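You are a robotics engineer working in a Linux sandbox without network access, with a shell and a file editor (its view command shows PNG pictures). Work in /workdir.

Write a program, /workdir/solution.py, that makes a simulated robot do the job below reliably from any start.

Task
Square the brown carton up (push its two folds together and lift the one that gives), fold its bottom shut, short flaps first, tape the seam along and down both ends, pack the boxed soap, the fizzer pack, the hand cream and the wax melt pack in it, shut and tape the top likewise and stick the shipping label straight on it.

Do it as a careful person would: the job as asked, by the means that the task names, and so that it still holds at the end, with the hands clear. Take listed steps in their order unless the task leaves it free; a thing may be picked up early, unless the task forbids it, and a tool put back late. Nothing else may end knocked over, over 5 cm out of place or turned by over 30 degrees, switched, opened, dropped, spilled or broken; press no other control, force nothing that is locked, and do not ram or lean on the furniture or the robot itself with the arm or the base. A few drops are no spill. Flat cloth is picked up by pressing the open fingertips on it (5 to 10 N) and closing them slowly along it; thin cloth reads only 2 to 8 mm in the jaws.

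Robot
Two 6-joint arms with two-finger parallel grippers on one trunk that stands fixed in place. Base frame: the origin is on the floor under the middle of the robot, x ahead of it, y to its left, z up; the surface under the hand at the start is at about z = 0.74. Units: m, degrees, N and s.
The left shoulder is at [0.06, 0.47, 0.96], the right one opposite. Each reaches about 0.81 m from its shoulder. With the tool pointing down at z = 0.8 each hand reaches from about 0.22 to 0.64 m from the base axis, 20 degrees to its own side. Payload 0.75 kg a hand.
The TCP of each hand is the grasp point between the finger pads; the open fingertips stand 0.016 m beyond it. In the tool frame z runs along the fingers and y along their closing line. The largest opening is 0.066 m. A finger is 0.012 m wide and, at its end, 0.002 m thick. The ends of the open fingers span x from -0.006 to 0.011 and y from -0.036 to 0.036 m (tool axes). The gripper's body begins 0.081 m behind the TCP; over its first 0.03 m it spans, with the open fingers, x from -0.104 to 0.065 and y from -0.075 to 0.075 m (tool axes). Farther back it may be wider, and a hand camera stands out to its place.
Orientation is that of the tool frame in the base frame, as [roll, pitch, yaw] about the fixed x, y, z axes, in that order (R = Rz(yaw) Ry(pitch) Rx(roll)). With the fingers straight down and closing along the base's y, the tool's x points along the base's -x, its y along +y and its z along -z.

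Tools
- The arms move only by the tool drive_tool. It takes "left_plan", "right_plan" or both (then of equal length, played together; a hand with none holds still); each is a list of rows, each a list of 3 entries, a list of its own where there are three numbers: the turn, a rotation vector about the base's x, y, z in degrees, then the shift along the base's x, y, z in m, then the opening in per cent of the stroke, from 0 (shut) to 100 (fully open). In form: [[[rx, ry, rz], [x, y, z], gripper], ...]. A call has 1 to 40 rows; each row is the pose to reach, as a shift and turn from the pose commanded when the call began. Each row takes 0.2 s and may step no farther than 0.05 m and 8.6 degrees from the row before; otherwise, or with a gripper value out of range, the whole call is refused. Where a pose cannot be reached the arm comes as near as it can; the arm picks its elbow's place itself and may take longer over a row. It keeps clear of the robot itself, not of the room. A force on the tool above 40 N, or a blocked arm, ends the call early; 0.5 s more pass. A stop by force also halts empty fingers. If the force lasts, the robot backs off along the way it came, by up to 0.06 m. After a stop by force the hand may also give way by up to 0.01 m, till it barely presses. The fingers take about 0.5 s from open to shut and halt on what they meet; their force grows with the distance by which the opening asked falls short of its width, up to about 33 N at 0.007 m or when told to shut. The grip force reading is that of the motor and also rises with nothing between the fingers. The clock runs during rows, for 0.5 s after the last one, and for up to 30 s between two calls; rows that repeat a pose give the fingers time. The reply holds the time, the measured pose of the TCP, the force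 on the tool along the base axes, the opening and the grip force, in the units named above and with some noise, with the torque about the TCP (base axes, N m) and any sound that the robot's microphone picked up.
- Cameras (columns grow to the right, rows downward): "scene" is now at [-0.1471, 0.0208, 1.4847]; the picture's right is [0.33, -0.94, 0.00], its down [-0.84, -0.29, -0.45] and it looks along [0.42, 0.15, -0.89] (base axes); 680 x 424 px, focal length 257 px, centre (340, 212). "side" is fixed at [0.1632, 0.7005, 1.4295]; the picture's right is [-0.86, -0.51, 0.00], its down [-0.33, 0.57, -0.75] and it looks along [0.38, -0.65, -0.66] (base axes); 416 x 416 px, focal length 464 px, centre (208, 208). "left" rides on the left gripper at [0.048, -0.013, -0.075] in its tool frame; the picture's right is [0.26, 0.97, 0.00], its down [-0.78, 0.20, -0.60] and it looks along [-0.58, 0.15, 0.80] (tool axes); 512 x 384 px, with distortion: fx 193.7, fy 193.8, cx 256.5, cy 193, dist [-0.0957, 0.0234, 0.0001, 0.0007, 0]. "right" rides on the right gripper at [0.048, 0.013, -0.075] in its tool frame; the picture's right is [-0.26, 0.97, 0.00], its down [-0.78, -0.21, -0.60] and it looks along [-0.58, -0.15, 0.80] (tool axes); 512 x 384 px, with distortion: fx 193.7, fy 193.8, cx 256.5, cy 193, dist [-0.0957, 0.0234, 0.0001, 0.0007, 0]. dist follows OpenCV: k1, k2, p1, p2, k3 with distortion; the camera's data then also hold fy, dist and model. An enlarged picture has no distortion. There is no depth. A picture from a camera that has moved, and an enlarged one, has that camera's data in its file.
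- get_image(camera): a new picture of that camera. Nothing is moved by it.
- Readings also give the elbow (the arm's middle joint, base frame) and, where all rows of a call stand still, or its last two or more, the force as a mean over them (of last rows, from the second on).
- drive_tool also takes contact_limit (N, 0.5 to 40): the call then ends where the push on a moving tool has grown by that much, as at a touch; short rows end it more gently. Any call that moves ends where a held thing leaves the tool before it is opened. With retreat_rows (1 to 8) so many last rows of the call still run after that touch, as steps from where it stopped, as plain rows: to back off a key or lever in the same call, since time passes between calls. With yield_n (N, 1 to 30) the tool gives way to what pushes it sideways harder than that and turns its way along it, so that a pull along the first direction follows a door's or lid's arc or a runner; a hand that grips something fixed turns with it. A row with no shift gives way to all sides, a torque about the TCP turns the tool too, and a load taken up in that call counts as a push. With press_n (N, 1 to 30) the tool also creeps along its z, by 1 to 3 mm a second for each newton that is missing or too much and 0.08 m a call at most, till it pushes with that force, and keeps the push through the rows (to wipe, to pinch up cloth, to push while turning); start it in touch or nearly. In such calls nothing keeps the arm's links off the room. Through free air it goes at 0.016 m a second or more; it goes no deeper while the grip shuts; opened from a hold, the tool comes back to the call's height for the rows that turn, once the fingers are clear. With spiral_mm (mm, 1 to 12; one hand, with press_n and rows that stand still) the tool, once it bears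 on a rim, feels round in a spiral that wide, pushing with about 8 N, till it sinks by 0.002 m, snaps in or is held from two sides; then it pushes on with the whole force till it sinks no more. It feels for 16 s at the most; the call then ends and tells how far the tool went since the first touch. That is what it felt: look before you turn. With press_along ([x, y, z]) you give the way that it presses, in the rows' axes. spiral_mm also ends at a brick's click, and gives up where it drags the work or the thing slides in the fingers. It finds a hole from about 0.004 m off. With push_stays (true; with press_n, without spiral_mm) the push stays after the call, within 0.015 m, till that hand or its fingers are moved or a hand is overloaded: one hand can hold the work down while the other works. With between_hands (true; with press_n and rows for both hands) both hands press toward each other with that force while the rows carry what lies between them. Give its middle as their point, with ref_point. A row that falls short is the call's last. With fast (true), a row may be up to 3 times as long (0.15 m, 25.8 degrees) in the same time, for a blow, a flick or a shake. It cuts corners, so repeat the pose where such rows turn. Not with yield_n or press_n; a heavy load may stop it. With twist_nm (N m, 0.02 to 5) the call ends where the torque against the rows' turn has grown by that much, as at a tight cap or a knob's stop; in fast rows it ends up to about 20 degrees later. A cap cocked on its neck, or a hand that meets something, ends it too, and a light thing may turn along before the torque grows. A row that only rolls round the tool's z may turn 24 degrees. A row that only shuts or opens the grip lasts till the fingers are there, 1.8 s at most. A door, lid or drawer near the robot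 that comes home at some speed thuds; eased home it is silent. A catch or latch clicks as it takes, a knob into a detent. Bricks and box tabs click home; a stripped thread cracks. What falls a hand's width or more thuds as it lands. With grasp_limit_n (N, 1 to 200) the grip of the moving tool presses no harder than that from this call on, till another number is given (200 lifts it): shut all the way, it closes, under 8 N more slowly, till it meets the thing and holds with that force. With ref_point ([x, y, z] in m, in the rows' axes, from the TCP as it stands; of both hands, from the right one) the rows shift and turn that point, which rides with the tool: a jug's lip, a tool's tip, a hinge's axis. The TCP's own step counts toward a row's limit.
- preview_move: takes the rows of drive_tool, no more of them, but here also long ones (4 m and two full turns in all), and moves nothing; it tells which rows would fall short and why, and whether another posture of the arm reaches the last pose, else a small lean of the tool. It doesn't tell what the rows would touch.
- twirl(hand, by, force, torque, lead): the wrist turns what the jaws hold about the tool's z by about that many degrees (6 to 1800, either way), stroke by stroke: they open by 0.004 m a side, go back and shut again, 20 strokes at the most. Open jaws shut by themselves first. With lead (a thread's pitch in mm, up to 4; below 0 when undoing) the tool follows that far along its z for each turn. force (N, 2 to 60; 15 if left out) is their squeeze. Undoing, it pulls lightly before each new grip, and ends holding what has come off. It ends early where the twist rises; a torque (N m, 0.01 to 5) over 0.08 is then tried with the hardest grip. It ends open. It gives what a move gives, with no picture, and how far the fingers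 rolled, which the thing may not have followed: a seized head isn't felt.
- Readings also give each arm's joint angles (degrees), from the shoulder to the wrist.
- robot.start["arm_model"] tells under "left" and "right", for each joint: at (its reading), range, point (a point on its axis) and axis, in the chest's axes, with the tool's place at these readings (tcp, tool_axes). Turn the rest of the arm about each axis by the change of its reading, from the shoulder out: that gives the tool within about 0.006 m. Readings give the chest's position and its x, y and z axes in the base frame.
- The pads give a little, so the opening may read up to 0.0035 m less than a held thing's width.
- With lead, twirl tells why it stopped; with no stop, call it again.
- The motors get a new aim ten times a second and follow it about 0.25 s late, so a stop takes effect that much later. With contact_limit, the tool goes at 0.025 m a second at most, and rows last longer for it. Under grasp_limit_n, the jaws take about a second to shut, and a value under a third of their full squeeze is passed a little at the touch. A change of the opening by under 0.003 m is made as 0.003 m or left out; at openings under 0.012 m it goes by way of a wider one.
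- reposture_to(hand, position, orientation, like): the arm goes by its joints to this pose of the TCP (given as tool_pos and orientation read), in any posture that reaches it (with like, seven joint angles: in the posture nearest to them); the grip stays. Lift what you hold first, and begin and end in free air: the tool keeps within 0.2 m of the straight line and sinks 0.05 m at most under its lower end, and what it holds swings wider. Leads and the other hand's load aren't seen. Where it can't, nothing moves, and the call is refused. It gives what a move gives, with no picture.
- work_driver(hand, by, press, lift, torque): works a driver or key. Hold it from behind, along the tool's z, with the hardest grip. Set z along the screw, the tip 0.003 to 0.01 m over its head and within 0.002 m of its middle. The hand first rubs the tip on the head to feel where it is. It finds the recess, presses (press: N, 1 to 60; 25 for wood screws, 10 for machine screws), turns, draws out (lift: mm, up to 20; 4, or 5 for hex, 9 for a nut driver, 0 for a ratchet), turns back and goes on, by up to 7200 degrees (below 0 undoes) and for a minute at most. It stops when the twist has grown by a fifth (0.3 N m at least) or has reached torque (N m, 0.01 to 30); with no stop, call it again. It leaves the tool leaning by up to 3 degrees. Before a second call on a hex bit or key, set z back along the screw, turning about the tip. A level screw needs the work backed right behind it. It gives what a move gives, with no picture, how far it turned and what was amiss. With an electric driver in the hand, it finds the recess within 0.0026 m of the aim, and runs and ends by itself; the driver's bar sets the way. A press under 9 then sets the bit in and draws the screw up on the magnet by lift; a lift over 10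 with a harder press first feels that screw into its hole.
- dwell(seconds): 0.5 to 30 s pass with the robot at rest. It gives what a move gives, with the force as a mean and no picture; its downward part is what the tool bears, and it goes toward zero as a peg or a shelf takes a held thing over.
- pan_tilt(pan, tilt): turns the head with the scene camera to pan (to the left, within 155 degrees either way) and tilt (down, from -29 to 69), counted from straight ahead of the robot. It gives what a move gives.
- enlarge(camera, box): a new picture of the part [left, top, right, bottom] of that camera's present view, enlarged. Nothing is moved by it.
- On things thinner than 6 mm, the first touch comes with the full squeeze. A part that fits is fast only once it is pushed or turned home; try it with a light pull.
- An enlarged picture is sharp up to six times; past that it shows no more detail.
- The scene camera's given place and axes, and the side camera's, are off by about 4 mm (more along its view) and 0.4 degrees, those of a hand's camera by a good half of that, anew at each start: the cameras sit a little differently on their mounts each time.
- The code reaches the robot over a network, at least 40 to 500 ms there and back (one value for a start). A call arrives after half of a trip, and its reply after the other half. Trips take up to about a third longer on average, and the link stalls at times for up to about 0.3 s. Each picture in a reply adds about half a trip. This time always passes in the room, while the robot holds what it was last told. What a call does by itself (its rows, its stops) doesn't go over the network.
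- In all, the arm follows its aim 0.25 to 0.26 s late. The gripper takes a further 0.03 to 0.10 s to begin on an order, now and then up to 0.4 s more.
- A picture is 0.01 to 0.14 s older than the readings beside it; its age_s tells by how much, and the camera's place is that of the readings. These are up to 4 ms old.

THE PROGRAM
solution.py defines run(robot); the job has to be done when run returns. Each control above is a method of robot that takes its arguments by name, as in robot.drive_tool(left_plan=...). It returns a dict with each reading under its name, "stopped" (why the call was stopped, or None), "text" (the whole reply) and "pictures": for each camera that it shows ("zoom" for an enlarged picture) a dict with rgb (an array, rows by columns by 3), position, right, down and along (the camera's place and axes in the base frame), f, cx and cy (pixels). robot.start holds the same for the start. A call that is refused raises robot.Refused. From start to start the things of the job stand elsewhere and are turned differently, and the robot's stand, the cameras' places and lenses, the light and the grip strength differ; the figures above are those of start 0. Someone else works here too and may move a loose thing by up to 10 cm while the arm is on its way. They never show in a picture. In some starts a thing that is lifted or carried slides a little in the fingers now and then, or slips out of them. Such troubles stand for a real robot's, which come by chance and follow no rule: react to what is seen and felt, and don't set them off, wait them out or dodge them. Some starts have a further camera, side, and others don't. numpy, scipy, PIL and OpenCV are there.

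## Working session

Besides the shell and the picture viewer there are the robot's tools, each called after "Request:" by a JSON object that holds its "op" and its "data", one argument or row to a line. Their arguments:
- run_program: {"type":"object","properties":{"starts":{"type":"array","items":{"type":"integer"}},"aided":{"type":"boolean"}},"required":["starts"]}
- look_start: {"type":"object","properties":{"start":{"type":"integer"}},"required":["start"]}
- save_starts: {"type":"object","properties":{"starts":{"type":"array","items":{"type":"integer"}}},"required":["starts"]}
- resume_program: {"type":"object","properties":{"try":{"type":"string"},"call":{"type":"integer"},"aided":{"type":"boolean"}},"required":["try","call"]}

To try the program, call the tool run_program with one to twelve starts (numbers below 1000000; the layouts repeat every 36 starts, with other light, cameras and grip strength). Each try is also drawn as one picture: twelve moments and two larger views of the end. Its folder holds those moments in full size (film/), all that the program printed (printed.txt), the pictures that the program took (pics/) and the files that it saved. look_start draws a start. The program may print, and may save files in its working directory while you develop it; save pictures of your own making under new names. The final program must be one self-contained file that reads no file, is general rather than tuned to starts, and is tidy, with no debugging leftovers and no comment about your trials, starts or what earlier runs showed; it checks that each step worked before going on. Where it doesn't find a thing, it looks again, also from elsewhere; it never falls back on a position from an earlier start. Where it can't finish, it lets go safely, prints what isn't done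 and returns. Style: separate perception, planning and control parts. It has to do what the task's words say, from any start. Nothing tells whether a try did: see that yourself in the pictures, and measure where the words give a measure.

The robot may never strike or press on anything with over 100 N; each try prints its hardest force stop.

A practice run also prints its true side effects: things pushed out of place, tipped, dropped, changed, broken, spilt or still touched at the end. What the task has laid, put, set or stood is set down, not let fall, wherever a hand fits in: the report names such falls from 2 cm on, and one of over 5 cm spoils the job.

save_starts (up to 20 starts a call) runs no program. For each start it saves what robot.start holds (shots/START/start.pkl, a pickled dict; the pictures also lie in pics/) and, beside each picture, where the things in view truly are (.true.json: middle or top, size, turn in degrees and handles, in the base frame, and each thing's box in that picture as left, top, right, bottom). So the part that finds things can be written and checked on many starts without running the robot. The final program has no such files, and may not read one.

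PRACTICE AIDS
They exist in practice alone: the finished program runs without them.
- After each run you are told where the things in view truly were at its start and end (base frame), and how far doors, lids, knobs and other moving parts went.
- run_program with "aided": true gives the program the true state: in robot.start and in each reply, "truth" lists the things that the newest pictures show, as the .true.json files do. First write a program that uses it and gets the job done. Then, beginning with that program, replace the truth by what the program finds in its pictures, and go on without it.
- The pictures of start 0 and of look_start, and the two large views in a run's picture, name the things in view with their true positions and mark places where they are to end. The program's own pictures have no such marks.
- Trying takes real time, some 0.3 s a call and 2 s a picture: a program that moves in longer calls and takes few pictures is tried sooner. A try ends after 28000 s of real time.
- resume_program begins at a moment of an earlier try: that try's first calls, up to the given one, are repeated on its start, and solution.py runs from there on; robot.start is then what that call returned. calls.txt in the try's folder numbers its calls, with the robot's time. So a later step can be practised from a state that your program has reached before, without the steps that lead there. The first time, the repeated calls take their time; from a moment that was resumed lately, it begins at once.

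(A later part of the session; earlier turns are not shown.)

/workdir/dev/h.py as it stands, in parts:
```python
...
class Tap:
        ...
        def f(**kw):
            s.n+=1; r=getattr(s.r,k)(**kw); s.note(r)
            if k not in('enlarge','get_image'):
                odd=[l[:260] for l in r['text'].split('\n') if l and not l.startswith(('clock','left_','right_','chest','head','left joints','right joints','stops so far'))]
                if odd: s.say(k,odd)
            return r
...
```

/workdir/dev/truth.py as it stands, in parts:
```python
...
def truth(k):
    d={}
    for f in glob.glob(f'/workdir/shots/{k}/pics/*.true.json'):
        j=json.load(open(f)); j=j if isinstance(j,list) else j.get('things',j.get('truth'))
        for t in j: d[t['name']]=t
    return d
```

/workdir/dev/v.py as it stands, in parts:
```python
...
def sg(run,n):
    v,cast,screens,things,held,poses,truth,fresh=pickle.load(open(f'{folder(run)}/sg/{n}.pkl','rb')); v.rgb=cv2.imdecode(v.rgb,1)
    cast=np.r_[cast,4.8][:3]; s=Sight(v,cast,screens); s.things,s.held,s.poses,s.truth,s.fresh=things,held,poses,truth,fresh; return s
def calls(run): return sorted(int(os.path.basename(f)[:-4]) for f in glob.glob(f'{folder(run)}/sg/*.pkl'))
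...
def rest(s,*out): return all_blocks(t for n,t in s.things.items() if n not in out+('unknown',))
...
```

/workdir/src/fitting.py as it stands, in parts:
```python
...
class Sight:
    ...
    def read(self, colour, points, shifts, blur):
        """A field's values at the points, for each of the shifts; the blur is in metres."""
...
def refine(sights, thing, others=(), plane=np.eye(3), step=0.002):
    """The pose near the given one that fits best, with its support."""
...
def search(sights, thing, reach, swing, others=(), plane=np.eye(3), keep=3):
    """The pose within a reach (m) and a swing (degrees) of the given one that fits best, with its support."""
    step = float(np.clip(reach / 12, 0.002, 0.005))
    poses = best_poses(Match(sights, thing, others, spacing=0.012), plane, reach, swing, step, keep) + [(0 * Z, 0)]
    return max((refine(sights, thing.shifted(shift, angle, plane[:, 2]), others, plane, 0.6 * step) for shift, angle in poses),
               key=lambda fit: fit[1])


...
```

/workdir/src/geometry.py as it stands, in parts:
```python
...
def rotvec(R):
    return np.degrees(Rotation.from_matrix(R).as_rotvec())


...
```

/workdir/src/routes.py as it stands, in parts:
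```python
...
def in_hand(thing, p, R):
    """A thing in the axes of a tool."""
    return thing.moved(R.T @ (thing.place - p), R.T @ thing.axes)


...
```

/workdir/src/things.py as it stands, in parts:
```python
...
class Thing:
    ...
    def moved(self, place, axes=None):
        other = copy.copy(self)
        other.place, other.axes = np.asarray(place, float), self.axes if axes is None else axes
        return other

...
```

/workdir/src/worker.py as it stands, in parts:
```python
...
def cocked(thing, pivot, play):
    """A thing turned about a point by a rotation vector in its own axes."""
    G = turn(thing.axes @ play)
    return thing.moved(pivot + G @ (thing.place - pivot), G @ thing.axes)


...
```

```bash
cd /workdir && cat src/fitting.py && cat src/things.py
```

```text
from vision import *
from things import *

# ======================================================================
# Perception: fitting the shapes of things to pictures
# ======================================================================

COLOURS = {  # a hue as seen from that of the bench: its direction, the tolerance of that, its least and greatest distance
    "boxed soap": (-94, 14, 0.35, 3), "fizzer pack": (139, 15, 0.55, 3), "hand cream": (50, 15, 0.4, 3),
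    "wax melt pack": (82, 16, 0.5, 3), "red": (7, 19, 0.45, 3), "tape": (-65, 16, 0.17, 3), "white": (127, 24, 0.22, 0.56)}
FAINT = 0.012  # slope of the logarithm of brightness below which an edge fades out


def shades(rgb):
    """Logarithms of red and of blue against green, and of green."""
    level = np.log(np.asarray(rgb, np.float32) + 8)
    return np.concatenate([level[..., ::2] - level[..., 1:2], level[..., 1:2]], -1)


def bench_shade(views):
    """The shade of the bench top, which tells a camera's colour cast and exposure."""
    x, y = np.meshgrid(np.linspace(0.3, 0.65, 40), np.linspace(-0.15, 0.3, 40))
    points = np.dstack([x, y, np.full_like(x, TABLE)])
    colours = np.vstack([view.sample(points)[view.inside(view.project(points))] for view in views])
    return np.median(shades(colours[colours.max(1) > 60]), 0)


def blurred(image, sigma):
    return cv2.GaussianBlur(image, (0, 0), sigma) if sigma > 0.4 else image


class Sight:
    """What a picture shows of edges and colours; screens are the blocks of the arms in front of its camera."""

    def __init__(self, view, cast, screens=()):
        self.view, self.screens, self.cache = view, list(screens), {}
        smooth = blurred(view.rgb.astype(np.float32), 0.7)
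        shade = shades(smooth) - cast
        hue = shade[..., :2] @ [1, 1j]
        self.hue, self.tint, self.light = np.degrees(np.angle(hue)), np.abs(hue), shade[..., 2]
        self.clear = np.ones(smooth.shape[:2], np.float32)
        if view.camera in HANDS:
            dark = cv2.morphologyEx((view.rgb.max(2) < 60).astype(np.uint8), cv2.MORPH_OPEN, np.ones((9, 9)))
            self.clear -= cv2.dilate(dark, np.ones((7, 7)))
        gx, gy = (cv2.Scharr(np.log(smooth + 20), -1, *order, scale=1 / 32) for order in ((1, 0), (0, 1)))
        xx, yy, xy = (gx * gx).mean(2), (gy * gy).mean(2), (gx * gy).mean(2)
        self.slopes = np.dstack([xx - yy, 2 * xy]) * (self.clear / (2 * blurred(xx + yy, 2.0) + FAINT ** 2))[..., None]

    def field(self, colour, blur):
        """A colour's mask, or without a colour the edges as vectors of twice their angle, blurred by some pixels."""
        sigma = 2 ** (np.round(2 * np.log2(max(blur, 0.3))) / 2)
        if (colour, sigma) not in self.cache:
            if colour is None:
                image = (blurred(self.slopes, sigma) - blurred(self.slopes, 3 * sigma + 6)) * np.hypot(1, sigma / 1.5)
            else:
                direction, tolerance, least, most = COLOURS[colour]
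                mask = (np.abs(wrap(self.hue - direction)) < tolerance) & (self.tint > least) & (self.tint < most)
                if colour == "white":
                    mask &= self.light > 0.05
                image = blurred(mask * self.clear, sigma)
            self.cache[colour, sigma] = image.astype(np.float32)
        return self.cache[colour, sigma]

    def shown(self, points, blocks):
        """Which points are in the picture and hidden by none of the blocks."""
        pixels = self.view.project(points)
        shown = self.view.inside(pixels, 2)
        shown[shown] = self.clear[tuple(pixels[shown].astype(int).T[::-1])] > 0
        for block in blocks + self.screens:
            shown[shown] = ~block.hides(points[shown], self.view.place)
        return shown

    def read(self, colour, points, shifts, blur):
        """A field's values at the points, for each of the shifts; the blur is in metres."""
        own = ((points - self.view.place) @ self.view.axes).astype(np.float32)
        moves = (shifts @ self.view.axes).astype(np.float32)
        column, row = self.view.pixels_of(*(own[:, k] + moves[:, k, None] for k in range(3)))
        image = self.field(colour, blur * self.view.focal[0] / np.linalg.norm(own, axis=1).mean())
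        return cv2.remap(image, column - 0.5, row - 0.5, cv2.INTER_LINEAR)


class Match:
    """How well some sights show a thing, near a given pose."""

    def __init__(self, sights, thing, others=(), spacing=0.005):
        blocks = thing.blocks()
        hiding = blocks + list(others)
        points, directions = (np.vstack(k) for k in zip(*[block.edges(spacing) for block in blocks]))
        self.centre, self.lines, self.patches = thing.place, [], []
        self.radius = np.linalg.norm(points - thing.place, axis=1).max()
        for sight in sights:
            shown = sight.shown(points, hiding)
            if shown.any():
                self.lines.append((sight, points[shown], directions[shown], self.shares(sight.view, points[shown], spacing)))
            for block in blocks:
                if block.colour:
                    self.patches += self.colour_samples(sight, block, hiding, 1.5 * spacing)
        self.count = sum(line[3].sum() for line in self.lines)
        self.colour_count = sum(len(patch[1]) for patch in self.patches if patch[3] > 0)

    @staticmethod
    def shares(view, points, spacing):
        """Weights for points on edges, so that those which crowd together in the picture count as one."""
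        pixels = view.project(points)
        radius = 1.5 * spacing * view.focal[0] / np.linalg.norm(points - view.place, axis=1)
        return np.minimum(1, 3 / KDTree(pixels).query_ball_point(pixels, radius, return_length=True))

    @staticmethod
    def colour_samples(sight, block, hiding, spacing):
        """Points that should show a block's colour (1), and points just outside its outline that should not (-1)."""
        eye, skin, halo = sight.view.place, block.skin(spacing), block.grown(0.005).edges(spacing)[0]
        halo = halo[~block.grown(0.002).hides(2 * halo - eye, eye)]
        samples = [(sight, points[sight.shown(points, hiding)], block.colour, sign) for points, sign in ((skin, 1), (halo, -1))]
        return [sample for sample in samples if len(sample[1])]

    def turned(self, points, G):
        return self.centre + (points - self.centre) @ G.T

    def edge_support(self, shifts=np.zeros((1, 3)), G=np.eye(3), blur=0.001):
        total = np.zeros(len(shifts))
        for sight, points, directions, shares in self.lines:
            points = self.turned(points, G)
            run = (sight.view.project(points + 0.001 * directions @ G.T) - sight.view.project(points)) @ [1, 1j]
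            across = -shares * (run / np.maximum(np.abs(run), 1e-9)) ** 2
            slopes = sight.read(None, points, shifts, blur)
            total += slopes.reshape(len(shifts), -1) @ np.column_stack([across.real, across.imag]).astype(np.float32).ravel()
        return total / max(self.count, 1)

    def colour_support(self, shifts=np.zeros((1, 3)), G=np.eye(3), blur=0.001):
        support = np.zeros(len(shifts))
        for sight, points, colour, sign in self.patches:
            count = sum(len(patch[1]) for patch in self.patches if patch[3] == sign)
            support += sign * sight.read(colour, self.turned(points, G), shifts, blur).sum(1) / count
        return support

    def support(self, *pose):
        return self.edge_support(*pose) + 0.5 * self.colour_support(*pose)


def grid(reach, step):
    return np.arange(-round(reach / step), round(reach / step) + 1) * step


def best_poses(match, plane, reach, swing, step, keep=1):
    """The shifts and turns in a plane (axes) that fit best, out of a grid with that step."""
    shifts = np.stack(np.meshgrid(grid(reach, step), grid(reach, step)), -1).reshape(-1, 2) @ plane[:, :2].T
    angles = grid(swing, np.degrees(1.3 * step / match.radius))
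    scores = np.array([match.support(shifts, turn(plane[:, 2], angle), 0.7 * step) for angle in angles])
    poses = []
    for _ in range(keep):
        i, j = np.unravel_index(scores.argmax(), scores.shape)
        poses.append((shifts[j], angles[i]))
        scores[max(i - 3, 0):i + 4, np.linalg.norm(shifts - shifts[j], axis=1) < 3.5 * step] = -np.inf
    return poses


def refine(sights, thing, others=(), plane=np.eye(3), step=0.002):
    """The pose near the given one that fits best, with its support."""
    while step > 0.0002:
        match = Match(sights, thing, others)
        (shift, angle), = best_poses(match, plane, 3 * step, np.degrees(3.9 * step / match.radius), step)
        thing, step = thing.shifted(shift, angle, plane[:, 2]), step / 2.5
    return thing, float(Match(sights, thing, others).support()[0])


def search(sights, thing, reach, swing, others=(), plane=np.eye(3), keep=3):
    """The pose within a reach (m) and a swing (degrees) of the given one that fits best, with its support."""
    step = float(np.clip(reach / 12, 0.002, 0.005))
    poses = best_poses(Match(sights, thing, others, spacing=0.012), plane, reach, swing, step, keep) + [(0 * Z, 0)]
    return max((refine(sights, thing.shifted(shift, angle, plane[:, 2]), others, plane, 0.6 * step) for shift, angle in poses),
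               key=lambda fit: fit[1])


def blobs(sight, colour, height, least):
    """Where patches of a colour, larger than an area, lie if they are at that height; the largest first."""
    count, _, stats, middles = cv2.connectedComponentsWithStats((sight.field(colour, 2) > 0.5).astype(np.uint8))
    places = sight.view.on_plane(middles[1:], height * Z)
    areas = stats[1:, cv2.CC_STAT_AREA] * (np.linalg.norm(places - sight.view.place, axis=1) / sight.view.focal[0]) ** 2
    return [places[i] for i in np.argsort(-areas) if areas[i] > least]
from geometry import *

# ======================================================================
# The things of the job
# ======================================================================

TABLE = 0.74
LENGTH, WIDTH, HEIGHT, FLAP, CARD = 0.22, 0.15, 0.101, 0.075, 0.0035  # the carton, inside its creases
SHORT_HINGE, LONG_HINGE = 0.047, 0.051  # from the middle of the walls
BOARD = 0.008
PACKS = {"boxed soap": (0.078, 0.050, 0.030), "fizzer pack": (0.078, 0.042, 0.038),
         "hand cream": (0.085, 0.036, 0.032), "wax melt pack": (0.070, 0.052, 0.026)}
LABEL_SIZE = (0.114, 0.076, 0.0004)
FEEDER_TOP = TABLE + 0.075
ROLLER, ROLLER_RADIUS = np.array([0.104, -0.0613, 0.0]), 0.0125  # from the roll's middle; x runs to the gun's nose
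HANDLE_END, HANDLE_Y, HUB_TOP, KNOB_WIDTH = -0.19, -0.0265, 0.0245, 0.028
GUN_HEIGHT = TABLE + 0.029


class Block:
    """A box, or a cylinder about its z axis."""

    def __init__(self, centre, size, axes=np.eye(3), colour=None, is_round=False):
        self.centre, self.half, self.axes = np.asarray(centre, float), np.asarray(size, float) / 2, axes
        self.colour, self.is_round = colour, is_round

    def placed(self, origin, axes=np.eye(3)):
        return Block(origin + axes @ self.centre, 2 * self.half, axes @ self.axes, self.colour, self.is_round)

    def grown(self, by):
        return Block(self.centre, 2 * (self.half + by), self.axes, self.colour, self.is_round)

    def distance(self, points):
        """How far points are from the block; negative inside it."""
        d = np.abs((points - self.centre) @ self.axes)
        if self.is_round:
            d = np.stack([np.hypot(d[..., 0], d[..., 1]), d[..., 2]], -1) - self.half[1:]
        else:
            d = d - self.half
        return np.linalg.norm(np.maximum(d, 0), axis=-1) + np.minimum(d.max(-1), 0)

    def hides(self, points, eye):
        """Whether the block stands between the eye and each point."""
        start, way = (points - self.centre) @ self.axes, (eye - points) @ self.axes + 1e-9
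        half = np.maximum(self.half - 0.0003, 1e-5)
        a, b = (-half - start) / way, (half - start) / way
        near, far = np.minimum(a, b), np.maximum(a, b)
        if self.is_round:
            speed = (way[:, :2] ** 2).sum(1)
            closest = -(start * way)[:, :2].sum(1) / speed
            inside = (half[0] ** 2 - (start[:, :2] ** 2).sum(1)) / speed + closest ** 2
            chord = np.sign(inside) * np.sqrt(np.abs(inside))
            near[:, :2], far[:, :2] = (closest - chord)[:, None], (closest + chord)[:, None]
        return np.maximum(near.max(1), 0) < np.minimum(far.min(1), 1)

    def edges(self, spacing):
        """Points along the edges, and the edges' directions."""
        points, directions = [], []
        if self.is_round:
            angles = np.arange(0, 2 * np.pi, spacing / self.half[0])
            ring = np.column_stack([np.cos(angles), np.sin(angles), 0 * angles])
            points, directions = [(ring + Z) * self.half, (ring - Z) * self.half], [np.cross(Z, ring)] * 2
        for k in range(0 if self.is_round else 3):
            count = int(2 * self.half[k] / spacing)
            for a, b in ((1, 1), (1, -1), (-1, 1), (-1, -1)):
                line = np.column_stack([(np.arange(count) * 2 + 1.0) / max(count, 1) - 1, [a] * count, [b] * count])
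                points.append(np.roll(line, k, 1) * self.half)
                directions.append(np.tile(np.eye(3)[k], (count, 1)))
        return self.centre + np.vstack(points) @ self.axes.T, np.vstack(directions) @ self.axes.T

    def skin(self, spacing):
        """Points spread over the surface."""
        grid = np.stack(np.meshgrid(*[np.linspace(-1, 1, int(2 * h / spacing) + 2) for h in self.half]), -1).reshape(-1, 3)
        grid = grid[np.abs(grid).max(1) == 1]
        if self.is_round:
            grid[:, :2] *= (np.abs(grid[:, :2]).max(1) / np.maximum(np.hypot(grid[:, 0], grid[:, 1]), 1e-9))[:, None]
        return self.centre + (grid * self.half) @ self.axes.T


def span(x, y, z, **traits):
    """The box between two values of each coordinate."""
    low, high = np.array([x, y, z]).T
    return Block((low + high) / 2, high - low, **traits)


def cylinder(centre, radius, low, high, **traits):
    return Block([centre[0], centre[1], (low + high) / 2], [2 * radius, 2 * radius, high - low], is_round=True, **traits)


class Thing:
    """Blocks in their own frame, and where that frame is."""

    def __init__(self, parts, place, axes):
        self.parts, self.place, self.axes = parts, np.asarray(place, float), axes

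    def blocks(self):
        return [part.placed(self.place, self.axes) for part in self.parts]

    def at(self, point):
        return self.place + self.axes @ point

    def moved(self, place, axes=None):
        other = copy.copy(self)
        other.place, other.axes = np.asarray(place, float), self.axes if axes is None else axes
        return other

    def shifted(self, shift, angle, axis=Z):
        return self.moved(self.place + shift, turn(axis, angle) @ self.axes)

    @property
    def yaw(self):
        return heading(self.axes[:, 0])


class Carton(Thing):
    """A tube of four walls about the z axis, x along the long ones, with four flaps at each end.

    shear is the angle between the walls; flaps[end][wall] is how far a flap is folded in, where end 1 is
    at +z and the walls are at +x, -x (short) and +y, -y (long).
    """

    def __init__(self, place, axes, shear=90.0, flaps=np.zeros((2, 4))):
        self.shear, self.flaps = shear, np.array(flaps, float)
        slant = np.array([-cosd(shear), sind(shear), 0])
        sides = [(X * LENGTH / 2, slant, WIDTH), (-X * LENGTH / 2, -slant, WIDTH),
                 (slant * WIDTH / 2, -X, LENGTH), (-slant * WIDTH / 2, X, LENGTH)]
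        parts = []
        for k, (middle, along, length) in enumerate(sides):
            out = np.cross(along, Z)
            middle = middle + out * CARD / 2
            parts.append(Block(middle, (length, CARD, HEIGHT), np.column_stack([along, -out, Z])))
            for end, way in enumerate((-Z, Z)):
                flap = cosd(self.flaps[end, k]) * way - sind(self.flaps[end, k]) * out
                hinge = middle + way * (SHORT_HINGE if k < 2 else LONG_HINGE)
                parts.append(Block(hinge + flap * FLAP / 2, (length - 0.006, CARD, FLAP),
                                   np.column_stack([along, np.cross(flap, along), flap])))
        super().__init__(parts, place, axes)

    def changed(self, shear=None, flaps=None):
        """The same carton with other angles, still resting on the table if it lies."""
        shear = self.shear if shear is None else shear
        lift = (sind(shear) - sind(self.shear)) * WIDTH / 2 * self.axes[2, 1]
        return Carton(self.place + lift * Z, self.axes, shear, self.flaps if flaps is None else flaps)

    def folded(self, short, long):
        """The same carton with the flaps of the upper end at other angles."""
        return self.changed(flaps=[self.flaps[0], [short, short, long, long]])


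def lying_carton(spot, yaw, shear, flaps=np.zeros((2, 4))):
    """The carton on a long wall; with yaw 90 its end 1 points away from the robot."""
    along = rot_z(yaw) @ X
    height = TABLE + CARD + WIDTH / 2 * sind(shear)
    return Carton([spot[0], spot[1], height], np.column_stack([along, Z, np.cross(along, Z)]), shear, flaps)


def standing_carton(spot, yaw, lower_flaps, upper_flaps=(0, 0, 0, 0)):
    """The carton on one end, whose flaps are all shut (90) or all straight (0)."""
    height = TABLE + LONG_HINGE + (CARD / 2 if lower_flaps else FLAP)
    return Carton([spot[0], spot[1], height], rot_z(yaw), 90.0, [[lower_flaps] * 4, upper_flaps])


HANDLE = [span((HANDLE_END, -0.06), (HANDLE_Y - 0.01, HANDLE_Y + 0.01), (-0.014, 0.014), colour="red")]
ROLL = [cylinder((0, 0), 0.054, -0.024, 0.024, colour="tape"), cylinder((0, 0), 0.0375, -0.023, HUB_TOP, colour="red")]
NOSE = [Block((0.075, -0.03, 0), (0.075, 0.001, 0.048), rot_z(-64), "tape"), cylinder(ROLLER, ROLLER_RADIUS, -0.025, 0.025)]


def gun(place, axes):
    return Thing(HANDLE + ROLL + NOSE, place, axes)


def pack(name, place, axes):
    return Thing([Block(np.zeros(3), PACKS[name], colour=name)], place, axes)


def label(place, axes):
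    return Thing([Block(np.zeros(3), LABEL_SIZE, colour="white")], place, axes)


def drooping_label(place, axes):
    """The label held by its near third, from which the other two hang down."""
    size = np.array(LABEL_SIZE) / [3, 1, 1]
    parts, crease = [], -LABEL_SIZE[0] / 2 * X
    for bend in (0, 12, 24):
        along = size[0] * rot_y(bend) @ X
        parts.append(Block(crease + along / 2, size, rot_y(bend), "white"))
        crease = crease + along
    return Thing(parts, place, axes)


def feeder(shipping_label):
    """The feeder under a label that has not been taken yet."""
    return Thing([span((-0.033, 0.085), (-0.06, 0.06), (-0.075, -0.001))], shipping_label.place, shipping_label.axes)


def board(packs):
    """The board under packs that have not been taken yet."""
    middle = np.mean([one.place for one in packs], 0)
    yaw = np.degrees(np.angle(sum(np.exp(2j * np.radians(one.yaw)) for one in packs))) / 2
    return Thing([Block(np.zeros(3), (0.2, 0.15, BOARD))], [middle[0], middle[1], TABLE + BOARD / 2], rot_z(yaw))


def hand_parts(width):
    """The gripper in its tool frame: the body, then the fingers."""
    body = [span((-0.024, 0.017), (-0.077, 0.077), (-0.1, -0.077)), span((0, 0.065), (-0.022, 0.022), (-0.1, -0.07)),
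            span((-0.105, 0), (-0.028, 0.028), (-0.14, -0.095)), cylinder((0, 0), 0.035, -0.235, -0.1)]
    fingers = [span(x, sorted([side * width / 2, side * (width / 2 + thick)]), z) for side in (1, -1)
               for x, thick, z in (((-0.008, 0.013), 0.005, (-0.005, 0.016)), ((-0.016, 0.019), 0.013, (-0.035, -0.005)),
                                   ((-0.022, 0.024), 0.02, (-0.055, -0.035)), ((-0.027, 0.028), 0.027, (-0.077, -0.055)))]
    return body, fingers


def limb(start, end, radius):
    return Block((start + end) / 2, (2 * radius, 2 * radius, norm(end - start) + radius),
                 frame_zx(end - start, np.cross(end - start, Z)), is_round=True)


def arm_blocks(hand, q, width):
    p, R, joints, _ = arm_chain(hand, q)
    return ([part.placed(p, R) for parts in hand_parts(width) for part in parts]
            + [limb(joints[2], joints[3], 0.035), limb(joints[1], joints[2], 0.04)])


ROBOT_PLATE = span((-0.2, 0.178), (-0.56, 0.56), (0.775, 0.835))


def all_blocks(things):
    return [block for thing in things for block in thing.blocks()]
```

```bash
cd /workdir && cat src/control.py && cat dev/p && cat dev/l && cat dev/t && ls runs | tail -12
```

```text
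from geometry import *

# ======================================================================
# Control: soft arms with friction
# ======================================================================

DEADBAND = np.array([0.17, 0.62, 0.40, 0.06, 0.10, 0.18])  # degrees a joint trails its command
SAG = np.array([0.0, 2.5, 1.2, 0.0, 0.0, 0.0])  # degrees for each metre of the hand's lever
HAND_MASS_CENTRE = np.array([-0.01, 0.0, -0.10])
GIVE = np.array([0.76, 0.30, 0.25, 0.9, 0.4, 2.7])  # degrees a joint yields to a N m
NO_PUSH = np.zeros(3)
STRAIGHT_WRIST = 15.0


class Arms:
    """Moves the hands along true poses, allowing for zero errors, sag and friction of the joints."""

    def __init__(self, robot):
        self.robot = robot
        self.reply = robot.start
        self.zero = {h: np.zeros(6) for h in HANDS}
        self.grip = {h: 100.0 for h in HANDS}
        self.load = {h: (0.0, np.zeros(3)) for h in HANDS}
        self.point = {h: np.zeros(3) for h in HANDS}  # where the hand pushes, in tool axes
        self.aim, self.sent, self.lean, self.trim, self.push = {}, {}, {}, {}, {}
        self.unsure = set()  # hands whose last command is only guessed
        for h in HANDS:
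            self.guess_command(h)

    # ---- readings

    def read_pose(self, hand):
        axes = Rotation.from_euler("xyz", self.reply[hand + "_orientation"], degrees=True).as_matrix()
        return np.array(self.reply[hand + "_tool_pos"]), axes

    def read_joints(self, hand):
        q = np.delete(self.reply[hand + "_joint angles"], 2)
        options = postures(hand, *self.read_pose(hand))
        best = min(options, key=lambda o: np.abs(o - q).sum(), default=q)
        return best if np.abs(best - q).max() < 1 else q

    def joints(self, hand):
        return self.read_joints(hand) + self.zero[hand]

    def pose(self, hand):
        return forward(hand, self.joints(hand))

    def aimed(self, hand):
        return forward(hand, self.aim[hand])

    def width(self, hand):
        return self.reply[hand + "_grip_width"]

    def force(self, hand):
        return np.array(self.reply[hand + "_force"])

    # ---- commands

    def sag(self, hand, q):
        p, R = forward(hand, q)
        weight, centre = self.load[hand]
        return (SAG * jacobian(hand, q, p + R @ HAND_MASS_CENTRE)[2]
                + GIVE * weight * jacobian(hand, q, p + R @ centre)[2])

    def adopt(self, hand):
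        """Take the measured pose for the one aimed at."""
        self.aim[hand] = self.joints(hand)
        self.lean[hand], self.trim[hand], self.push[hand] = np.zeros(6), np.zeros(6), np.zeros(3)

    def guess_command(self, hand):
        q = self.read_joints(hand)
        self.sent[hand] = q + self.sag(hand, q)
        self.unsure.add(hand)
        self.adopt(hand)

    def command_rows(self, hand, path):
        """For each step of a path: joints to command, grip, joints aimed at, side of the friction, push."""
        rows = [(self.sent[hand], self.grip[hand], self.aim[hand], self.lean[hand], self.push[hand])]
        for q, grip, push in path:
            lean = np.clip(rows[-1][3] + (q - rows[-1][2]) / 0.05, -1, 1)
            p, R = forward(hand, q)
            give = GIVE * (push @ jacobian(hand, q, p + R @ self.point[hand])[:3])
            allowance = self.sag(hand, q) + DEADBAND * lean + self.trim[hand] + give
            rows.append((np.clip(q - self.zero[hand] + allowance, JOINT_LOW + 0.5, JOINT_HIGH - 0.5), grip, q, lean, push))
        return rows

    @staticmethod
    def smoothed(rows):
        """Split rows that step too far, or change the allowance for friction and load too fast."""
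        out = {h: [] for h in rows}
        for i in range(1, len(next(iter(rows.values())))):
            parts = 1
            for h in rows:
                a, b = rows[h][i - 1], rows[h][i]
                (p0, R0), (p1, R1) = forward(h, a[0]), forward(h, b[0])
                parts = max(parts, norm(p1 - p0) / 0.045, norm(rotvec(R1 @ R0.T)) / 8,
                            np.abs(b[0] - b[2] - a[0] + a[2]).max() / 0.65)
            parts = int(np.ceil(parts))
            for h in rows:
                a, b = rows[h][i - 1], rows[h][i]
                out[h] += [(a[0] + t * (b[0] - a[0]), b[1], a[2] + t * (b[2] - a[2]), b[3], b[4])
                           for t in np.arange(1, parts + 1) / parts]
        return out

    def play(self, paths, hold=1, **options):
        """Run paths {hand: [(joints, grip, push)]} together; False if the robot ended them early."""
        count = max(len(path) for path in paths.values()) + hold
        rows = self.smoothed({h: self.command_rows(h, path + path[-1:] * (count - len(path)))
                              for h, path in paths.items()})
        for first in range(0, len(next(iter(rows.values()))), 40):
            plans = {}
            for h in rows:
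                p0, R0 = forward(h, self.sent[h])
                poses = [(*forward(h, row[0]), row[1]) for row in rows[h][first:first + 40]]
                plans[h + "_plan"] = [[rotvec(R @ R0.T).tolist(), (p - p0).tolist(), float(grip)] for p, R, grip in poses]
            self.reply = self.robot.drive_tool(**plans, **options)
            for h in rows:
                self.sent[h], self.grip[h], self.aim[h], self.lean[h], self.push[h] = rows[h][first:first + 40][-1]
            if self.reply["stopped"] or "out of reach" in self.reply["text"]:
                for h in rows:
                    self.guess_command(h)
                return False
        return True

    def line_paths(self, routes, step, swing):
        """Joint paths along straight lines through routes {hand: [(position, axes, grip, push)]}; None keeps a value."""
        now = {h: (*self.aimed(h), self.grip[h], self.push[h]) for h in routes}
        paths = {h: [] for h in routes}
        for i in range(max(len(route) for route in routes.values())):
            goal = {}
            for h, route in routes.items():
                given = tuple(route[min(i, len(route) - 1)]) + (None, None, None)
                goal[h] = [now[h][k] if given[k] is None else given[k] for k in range(4)]
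            turns = {h: rotvec(goal[h][1] @ now[h][1].T) for h in routes}
            count = max(max(norm(goal[h][0] - now[h][0]) / step, norm(turns[h]) / swing) for h in routes)
            count = max(1, int(np.ceil(count - 1e-6)))
            for h in routes:
                for part in np.arange(1, count + 1) / count:
                    like = paths[h][-1][0] if paths[h] else self.aim[h]
                    p, push = (now[h][k] + part * (goal[h][k] - now[h][k]) for k in (0, 3))
                    R = turn(turns[h], part) @ now[h][1]
                    paths[h].append((nearest_posture(h, within_reach(h, p, R), R, like), goal[h][2], push))
            now = goal
        return paths

    def move(self, step=0.03, swing=6.0, hold=1, left=None, right=None, **options):
        routes = {h: route for h, route in zip(HANDS, (left, right)) if route is not None}
        return self.play(self.line_paths(routes, step, swing), hold, **options)

    def joint_path(self, hand, start, end, grip):
        samples = [start + t * (end - start) for t in np.linspace(0, 1, 120)]
        poses = [forward(hand, q) for q in samples]
        path, last = [], 0
        for i in range(1, len(samples) - 1):
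            (p0, R0), (p1, R1) = poses[last], poses[i + 1]
            if norm(p1 - p0) > 0.03 or np.trace(R1 @ R0.T) < 1 + 2 * cosd(6) or np.abs(samples[i + 1] - samples[last]).max() > 10:
                path.append((samples[i], grip, NO_PUSH))
                last = i
        return path + [(end, grip, NO_PUSH)]

    def reposture(self, hand, q):
        """Command joint angles outright. Unlike rows, that can pass the straight wrist and needs no earlier command."""
        row = self.command_rows(hand, [(q, self.grip[hand], NO_PUSH)])[-1]
        p, R = forward(hand, row[0])
        self.reply = self.robot.reposture_to(hand=hand, position=p.tolist(), like=np.insert(row[0], 2, 0).tolist(),
                                             orientation=Rotation.from_matrix(R).as_euler("xyz", degrees=True).tolist())
        self.sent[hand], self.grip[hand], self.aim[hand], self.lean[hand], self.push[hand] = row
        self.unsure.discard(hand)

    def travel(self, left=None, right=None, hold=1, bend=1):
        """Move by the joints through routes of poses (position, axes[, grip]) or of joint angles."""
        paths = {}
        for h, route in zip(HANDS, (left, right)):
            if route is None:
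                continue
            q, grip, paths[h], self.trim[h] = self.aim[h], self.grip[h], [], np.zeros(6)
            for goal in route:
                if isinstance(goal, np.ndarray):
                    end = goal
                else:
                    end = nearest_posture(h, goal[0], goal[1], np.array([0, 0, 0, 0, 900.0 * bend, 0]))
                    grip = goal[2] if len(goal) > 2 else grip
                paths[h] += self.joint_path(h, q, end, grip)
                q = end
        for h, path in paths.items():
            straight = [i for i, step in enumerate(path[:-1]) if abs(step[0][4]) < STRAIGHT_WRIST]
            if straight:
                if straight[0] > 0 and not self.play({h: path[:straight[0]]}, 0):
                    return False
                self.reposture(h, path[straight[-1] + 1][0])
                paths[h] = path[straight[-1] + 1:]
        if not self.play(paths, hold):
            return False
        for h in sorted(self.unsure & set(paths)):
            self.reposture(h, self.aim[h])
        return True

    def settle(self, *hands, tolerance=0.0013, tries=3):
        """In free air, trim the commands until the hands stand where they were sent.

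        A joint that has to go back passes its goal a little, so that it comes to rest from the same side as before.
        """
        for _ in range(tries):
            paths = {}
            for h in hands:
                if norm(self.pose(h)[0] - self.aimed(h)[0]) > tolerance:
                    error = self.aim[h] - self.joints(h)
                    error[np.abs(error) < 0.04] = 0
                    self.trim[h] = self.trim[h] + np.clip(error, -1.5, 1.5)
                    beyond = self.aim[h] + 0.15 * np.sign(error) * (error * self.lean[h] <= 0)
                    paths[h] = [(q, self.grip[h], NO_PUSH) for q in (beyond, beyond, self.aim[h])]
            if not paths or not self.play(paths):
                break
#!/bin/bash
# run stdin as python with dev helpers
rm -f /tmp/a.png
( echo "import sys; sys.path[:0]=['/workdir/dev']; from v import *; from ed import sub,between as betw,stub,note"; cat ) | python -
#!/bin/bash
# l RUN [from [to]] : compact dev.log
d=$(ls -d /workdir/runs/$1* | head -1)
awk -v a=${2:-0} -v b=${3:-9999} '{n=substr($1,2)+0} /^\[/ && n>=a && n<=b' $d/dev.log | grep -v -E '  fit|heard: (rip, )*rip.\]$|SAVED|transit' | sed -E 's/np.float64//g; s/ +/ /g; s/array//g' | cut -c1-${W:-150}
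#!/bin/bash
d=$(ls -d /workdir/runs/$1* | head -1)
awk -v a=${2:-0} -v b=${3:-9999} '{n=substr($1,2)+0} n>=a && n<=b' $d/trace.log | cut -c1-${W:-200}
080_start1
080_start2
081_start1
082_start0
082_start1
082_start9
083_start0
084_start9
085_start9
086_start0
086_start2
086_start9
```

```bash
cd /workdir && nproc && dev/l 086_start2 265 345 && cat dev/v.py
```

```text
2
[265] pack width 0.051
[266] plan put the wax melt pack in 4 
[271] hold wax melt pack 4
[272] track carton 0 (0.340,0.053,0.793 y51.8) sh94 fl[0, 0, -58, -56] | true [0.389, 0.002, 0.792] y-129.0 t90 babf=90 batf=-56 frtf=-61 lebf=90 lew=
[272] plan put the wax melt pack in 5 
[274] lag [ 0.002 -0.001 0. ]
[278] packed off [0.077 7.768 0. ]
[278] plan take the fizzer pack 7 
[281] track fizzer pack 0 (0.611,0.424,0.767 y-8.9) | true [0.603 0.423 0.767] y171.0 t0
[281] plan take the fizzer pack 7 
[283] pack width 0.044
[284] plan put the fizzer pack in 5 
[289] hold fizzer pack 66
[290] track carton 7 (0.336,0.057,0.793 y51.4) sh94 fl[0, 0, -58, -56] | true [0.384, 0.006, 0.792] y-129.0 t90 babf=90 batf=-56 frbf=90 frtf=-61 lew=
[290] plan put the fizzer pack in 13 
[292] lag [ 0. 0.001 -0.003]
[296] packed off [3.712 0.734 0. ]
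[296] plan take the hand cream 18 
[299] track hand cream 0 (0.699,0.327,0.764 y-8.8) | true [0.69 0.325 0.764] y171.0 t0
[299] plan take the hand cream 18 
[301] pack width 0.0348
[302] plan put the hand cream in 5 
[307] hold hand cream 3
[308] track carton 0 (0.336,0.057,0.793 y51.4) sh94 fl[0, 0, -58, -56] | true [0.384, 0.006, 0.792] y-129.0 t90 batf=-56 frbf=90 frtf=-61 lebf=90 lew=
[308] plan put the hand cream in 4 
[310] lag [ 0.001 0.002 -0.001]
[314] packed off [-0.469 -0.374 0. ]
[314] plan take the boxed soap 12 
[317] track boxed soap 0 (0.714,0.407,0.763 y-8.8) | true [0.705 0.406 0.763] y171.0 t0
[317] plan take the boxed soap 12 
[319] pack width 0.0514
[320] plan put the boxed soap in 5 
[325] hold boxed soap 4
[326] track carton 0 (0.336,0.057,0.793 y51.4) sh94 fl[0, 0, -58, -56] | true [0.384, 0.006, 0.792] y-129.0 t90 batf=-56 frbf=90 frtf=-61 lew=92 ribf=
[326] plan put the boxed soap in 4 
[328] lag [-0.003 0. -0.002]
[332] packed off [ 4.209 -4.702 0. ]
[332] == 9 fold the top shut
[335] track carton 2 (0.338,0.055,0.793 y51.4) sh94 fl[0, 0, -58, -56] | true [0.386, 0.004, 0.792] y-129.0 t90 batf=-56 frtf=-61 lebf=90 lew=92 ribf=
[345] seek carton (0.336,0.053,0.793 y50.4) sh90 fl[84, 84, -58, -58] | true [0.386, 0.004, 0.792] y-129.0 t90 batf=-56 frtf=-61 lebf=90 letf=86 lew=9
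"""v.py run n [n..]: the sights of these calls with the things as believed at the next sight (overlay); sg(run,n) loads one"""
import sys,glob; sys.path.insert(0,'/workdir/dev')
from h import *
from off import draw,show
def folder(run): return glob.glob(f'/workdir/runs/{int(run):03d}_*')[0] if str(run).isdigit() else f'/workdir/runs/{run}'
def sg(run,n):
    v,cast,screens,things,held,poses,truth,fresh=pickle.load(open(f'{folder(run)}/sg/{n}.pkl','rb')); v.rgb=cv2.imdecode(v.rgb,1)
    cast=np.r_[cast,4.8][:3]; s=Sight(v,cast,screens); s.things,s.held,s.poses,s.truth,s.fresh=things,held,poses,truth,fresh; return s
def calls(run): return sorted(int(os.path.basename(f)[:-4]) for f in glob.glob(f'{folder(run)}/sg/*.pkl'))
def over(v,things,scale=1,im=None,col=(0,255,0)):
    B=all_blocks(things); P=np.vstack([b.edges(.005)[0] for b in B]); vis=~np.any([b.hides(P,v.place) for b in B],0)
    return draw(v,P[vis],scale,col,im)
def rest(s,*out): return all_blocks(t for n,t in s.things.items() if n not in out+('unknown',))
if __name__=='__main__':
    run=sys.argv[1]; ims=[]; C=calls(run)
    for a in sys.argv[2:]:
        n=int(a.rstrip('p')); s=sg(run,n); later=[c for c in C if c>n+2]; t=sg(run,later[0]) if later else s
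        T=[x for k,x in t.things.items() if k not in('unknown','board','feeder')]+[x[1].moved(s.poses[h][0]+s.poses[h][1]@x[1].place,s.poses[h][1]@x[1].axes) for h,x in t.held.items() if x and s.held[h]]
        ims.append(draw(s.view,np.zeros((1,3))) if a.endswith('p') else over(s.view,T))
    show(ims)
```

```bash
cd /workdir && python dev/v.py 086_start2 271 289 && dev/t 086_start2 279 293
```

```text
[279] L p[597.3,425.6,826.2] lag[2.5,0.8,0.8] push[0,0,0] F[5,-1,-2] w57 | [0.384, 0.006, 0.792] y-129.0 t90
[282] L p[598.6,426.8,788.9] lag[1.0,-0.7,-1.9] push[0,0,0] F[2,1,2] w57 | [0.384, 0.006, 0.792] y-129.0 t90
[283] L p[597.6,426.4,786.7] lag[2.0,-0.3,0.3] push[0,0,0] F[-2,1,3] w44 | [0.384, 0.006, 0.792] y-129.0 t90
[284] L p[596.0,426.6,832.7] lag[3.6,-0.5,4.3] push[0,0,0] F[-1,-1,-3] w44 | [0.384, 0.006, 0.792] y-129.0 t90
[285] L p[332.1,68.6,990.4] lag[0.2,-2.4,0.4] push[0,0,0] F[-6,5,-3] w43 | [0.384, 0.006, 0.792] y-129.0 t90 babf=90 batf=-56 frbf=90 frtf=-61 lebf=90 lew=92
[286] L p[333.6,65.2,989.7] lag[-1.4,1.1,1.1] push[0,0,0] F[-3,4,-2] w43 | [0.384, 0.006, 0.792] y-129.0 t90 babf=90 batf=-56 frbf=90 frtf=-61 lebf=90 lew=92
[287] L p[332.4,66.8,988.7] lag[-0.2,-0.6,2.0] push[0,0,0] F[-5,6,-3] w43 | [0.384, 0.006, 0.792] y-129.0 t90 babf=90 batf=-56 frbf=90 frtf=-61 lebf=90 lew=92
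[288] L p[332.9,65.8,991.3] lag[-0.7,0.5,-0.5] push[0,0,0] F[-2,2,-1] w43 | [0.384, 0.006, 0.792] y-129.0 t90 babf=90 batf=-56 frbf=90 frtf=-61 lebf=90 lew=92
[291] L p[312.6,68.0,842.8] lag[-1.3,0.8,-2.2] push[0,0,0] F[0,-1,1] w43 | [0.384, 0.006, 0.792] y-129.0 t90 babf=90 batf=-56 frbf=90 lebf=90 ribf=90 riw=92
[292] L p[311.0,67.4,813.5] lag[0.2,1.3,-2.9] push[0,0,0] F[1,-1,0] w43 | [0.384, 0.006, 0.792] y-129.0 t90 babf=90 batf=-56 frbf=90 lebf=90 lew=92 ribf=90 riw=92
[293] L p[310.6,67.7,812.3] lag[0.7,1.1,-1.7] push[0,0,0] F[0,1,1] w56 | [0.384, 0.006, 0.792] y-129.0 t90 babf=90 batf=-56 frbf=90 lebf=90 lew=92 ribf=90 riw=92
```

View /tmp/a.png

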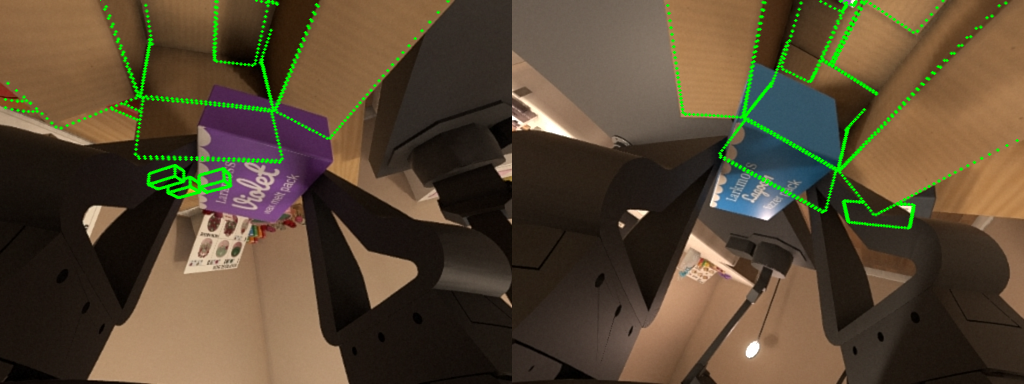

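```bash
cd /workdir && grep -h -E "hold (boxed|fizzer|hand|wax)" runs/0{76,79,82,86}*/dev.log | wc -l; cat > dev/bench5.py <<'E'
import sys; sys.path.insert(0,'/workdir/dev')
from v import *
import re,time
def free(sights,thing,others,R):
    for k in (1,2,0,1,2):
        thing,support=refine(sights,thing,others,np.roll(R[:,[2,0,1]],k,1))
    return thing,support
ims=[]
for d in sorted(glob.glob('/workdir/runs/0[789]*')):
    if not os.path.exists(d+'/dev.log'): continue
    run=os.path.basename(d)
    for m in re.finditer(r'\[(\d+)\]  hold (boxed soap|fizzer pack|hand cream|wax melt pack) (\d+)',open(d+'/dev.log').read()):
        n=int(m[1])
        try: s=sg(run,n)
        except Exception as e: continue
        name,held=s.held['left']; p,R=s.poses['left']; t0=time.time()
        # as it lay
        prev=[c for c in calls(run) if c<n and name in sg(run,c).things]
        th=held.moved(p+R@held.place,R@held.axes)
        fits=[search([s],worker.cocked(th,p,play),0.02,30,rest(s),R[:,[2,0,1]],2) for play in np.outer((0,-12,12),X)]
        f2=[free([s],f[0],rest(s),R) for f in fits]
        b=max(f2,key=lambda f:f[1]); h=in_hand(b[0],p,R)
        T=s.truth[name]
        print(run,n,name[:5],np.round([f[1] for f in fits],2),np.round([f[1] for f in f2],2),'rot',rotvec(held.axes.T@h.axes).round(),'dp',((h.place-held.place)*1000).round(),'err',((b[0].place-T['centre'])*1000).round(),'tilt',round(np.degrees(np.arccos(abs(b[0].axes[2,2])))),T['tilt'],name in s.fresh,round(time.time()-t0,1))
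E
python dev/bench5.py
```

```text
8
080_start2 251 wax m [0.85 0.45 0.57] [0.95 0.93 0.61] rot [ 1. -1. -0.] dp [ 1. -1. -0.] err [10. -1.  0.] tilt 18 17 True 2.7
080_start2 269 fizze [0.58 0.42 0.63] [0.67 0.82 0.63] rot [-5.  6. -6.] dp [ 2. -1.  2.] err [ 9. -1.  1.] tilt 23 21 True 2.5
080_start2 288 hand  [0.89 0.53 0.57] [0.91 0.7  0.77] rot [ 0. -1.  0.] dp [-2. -0. -2.] err [10. -1.  0.] tilt 16 16 True 2.5
080_start2 306 boxed [0.76 0.62 0.52] [0.97 0.89 0.59] rot [-7. -1. -0.] dp [-2. -1. -1.] err [ 8. -1.  1.] tilt 10 10 True 2.8
082_start1 310 fizze [0.8  0.4  0.58] [0.97 0.5  0.73] rot [-1.  0. -1.] dp [-3.  1. -4.] err [0. 2. 2.] tilt 20 19 True 3.5
082_start1 328 wax m [0.8  0.43 0.54] [0.83 0.55 0.56] rot [ 2. -1.  1.] dp [-1.  1.  1.] err [-1.  3.  2.] tilt 18 16 True 3.8
082_start1 346 boxed [0.72 0.58 0.51] [0.89 0.98 0.88] rot [-8. -0. -0.] dp [-2. -0. -2.] err [-1.  3.  1.] tilt 9 8 True 4.3
082_start1 362 hand  [0.79 0.43 0.6 ] [0.87 0.79 0.69] rot [-1.  0. -2.] dp [-2.  0.  0.] err [-2.  3.  1.] tilt 20 19 True 4.4
086_start2 271 wax m [0.85 0.48 0.57] [0.91 0.92 0.58] rot [ 0. -1. -1.] dp [-1. -1. -2.] err [10.  1.  2.] tilt 17 16 True 3.3
086_start2 289 fizze [0.53 0.46 0.66] [0.94 0.58 0.94] rot [ 1.  1. -8.] dp [-1. -1. -2.] err [ 8. -1.  2.] tilt 15 17 True 3.0
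086_start2 307 hand  [0.85 0.46 0.61] [0.89 0.9  0.71] rot [ 0. -1. -1.] dp [-1. -0. -0.] err [9. 1. 0.] tilt 19 19 True 3.2
086_start2 325 boxed [0.83 0.67 0.52] [0.99 0.98 0.77] rot [-6. -2. -2.] dp [-2. -1. -0.] err [ 7. -1.  2.] tilt 10 9 True 3.4
```

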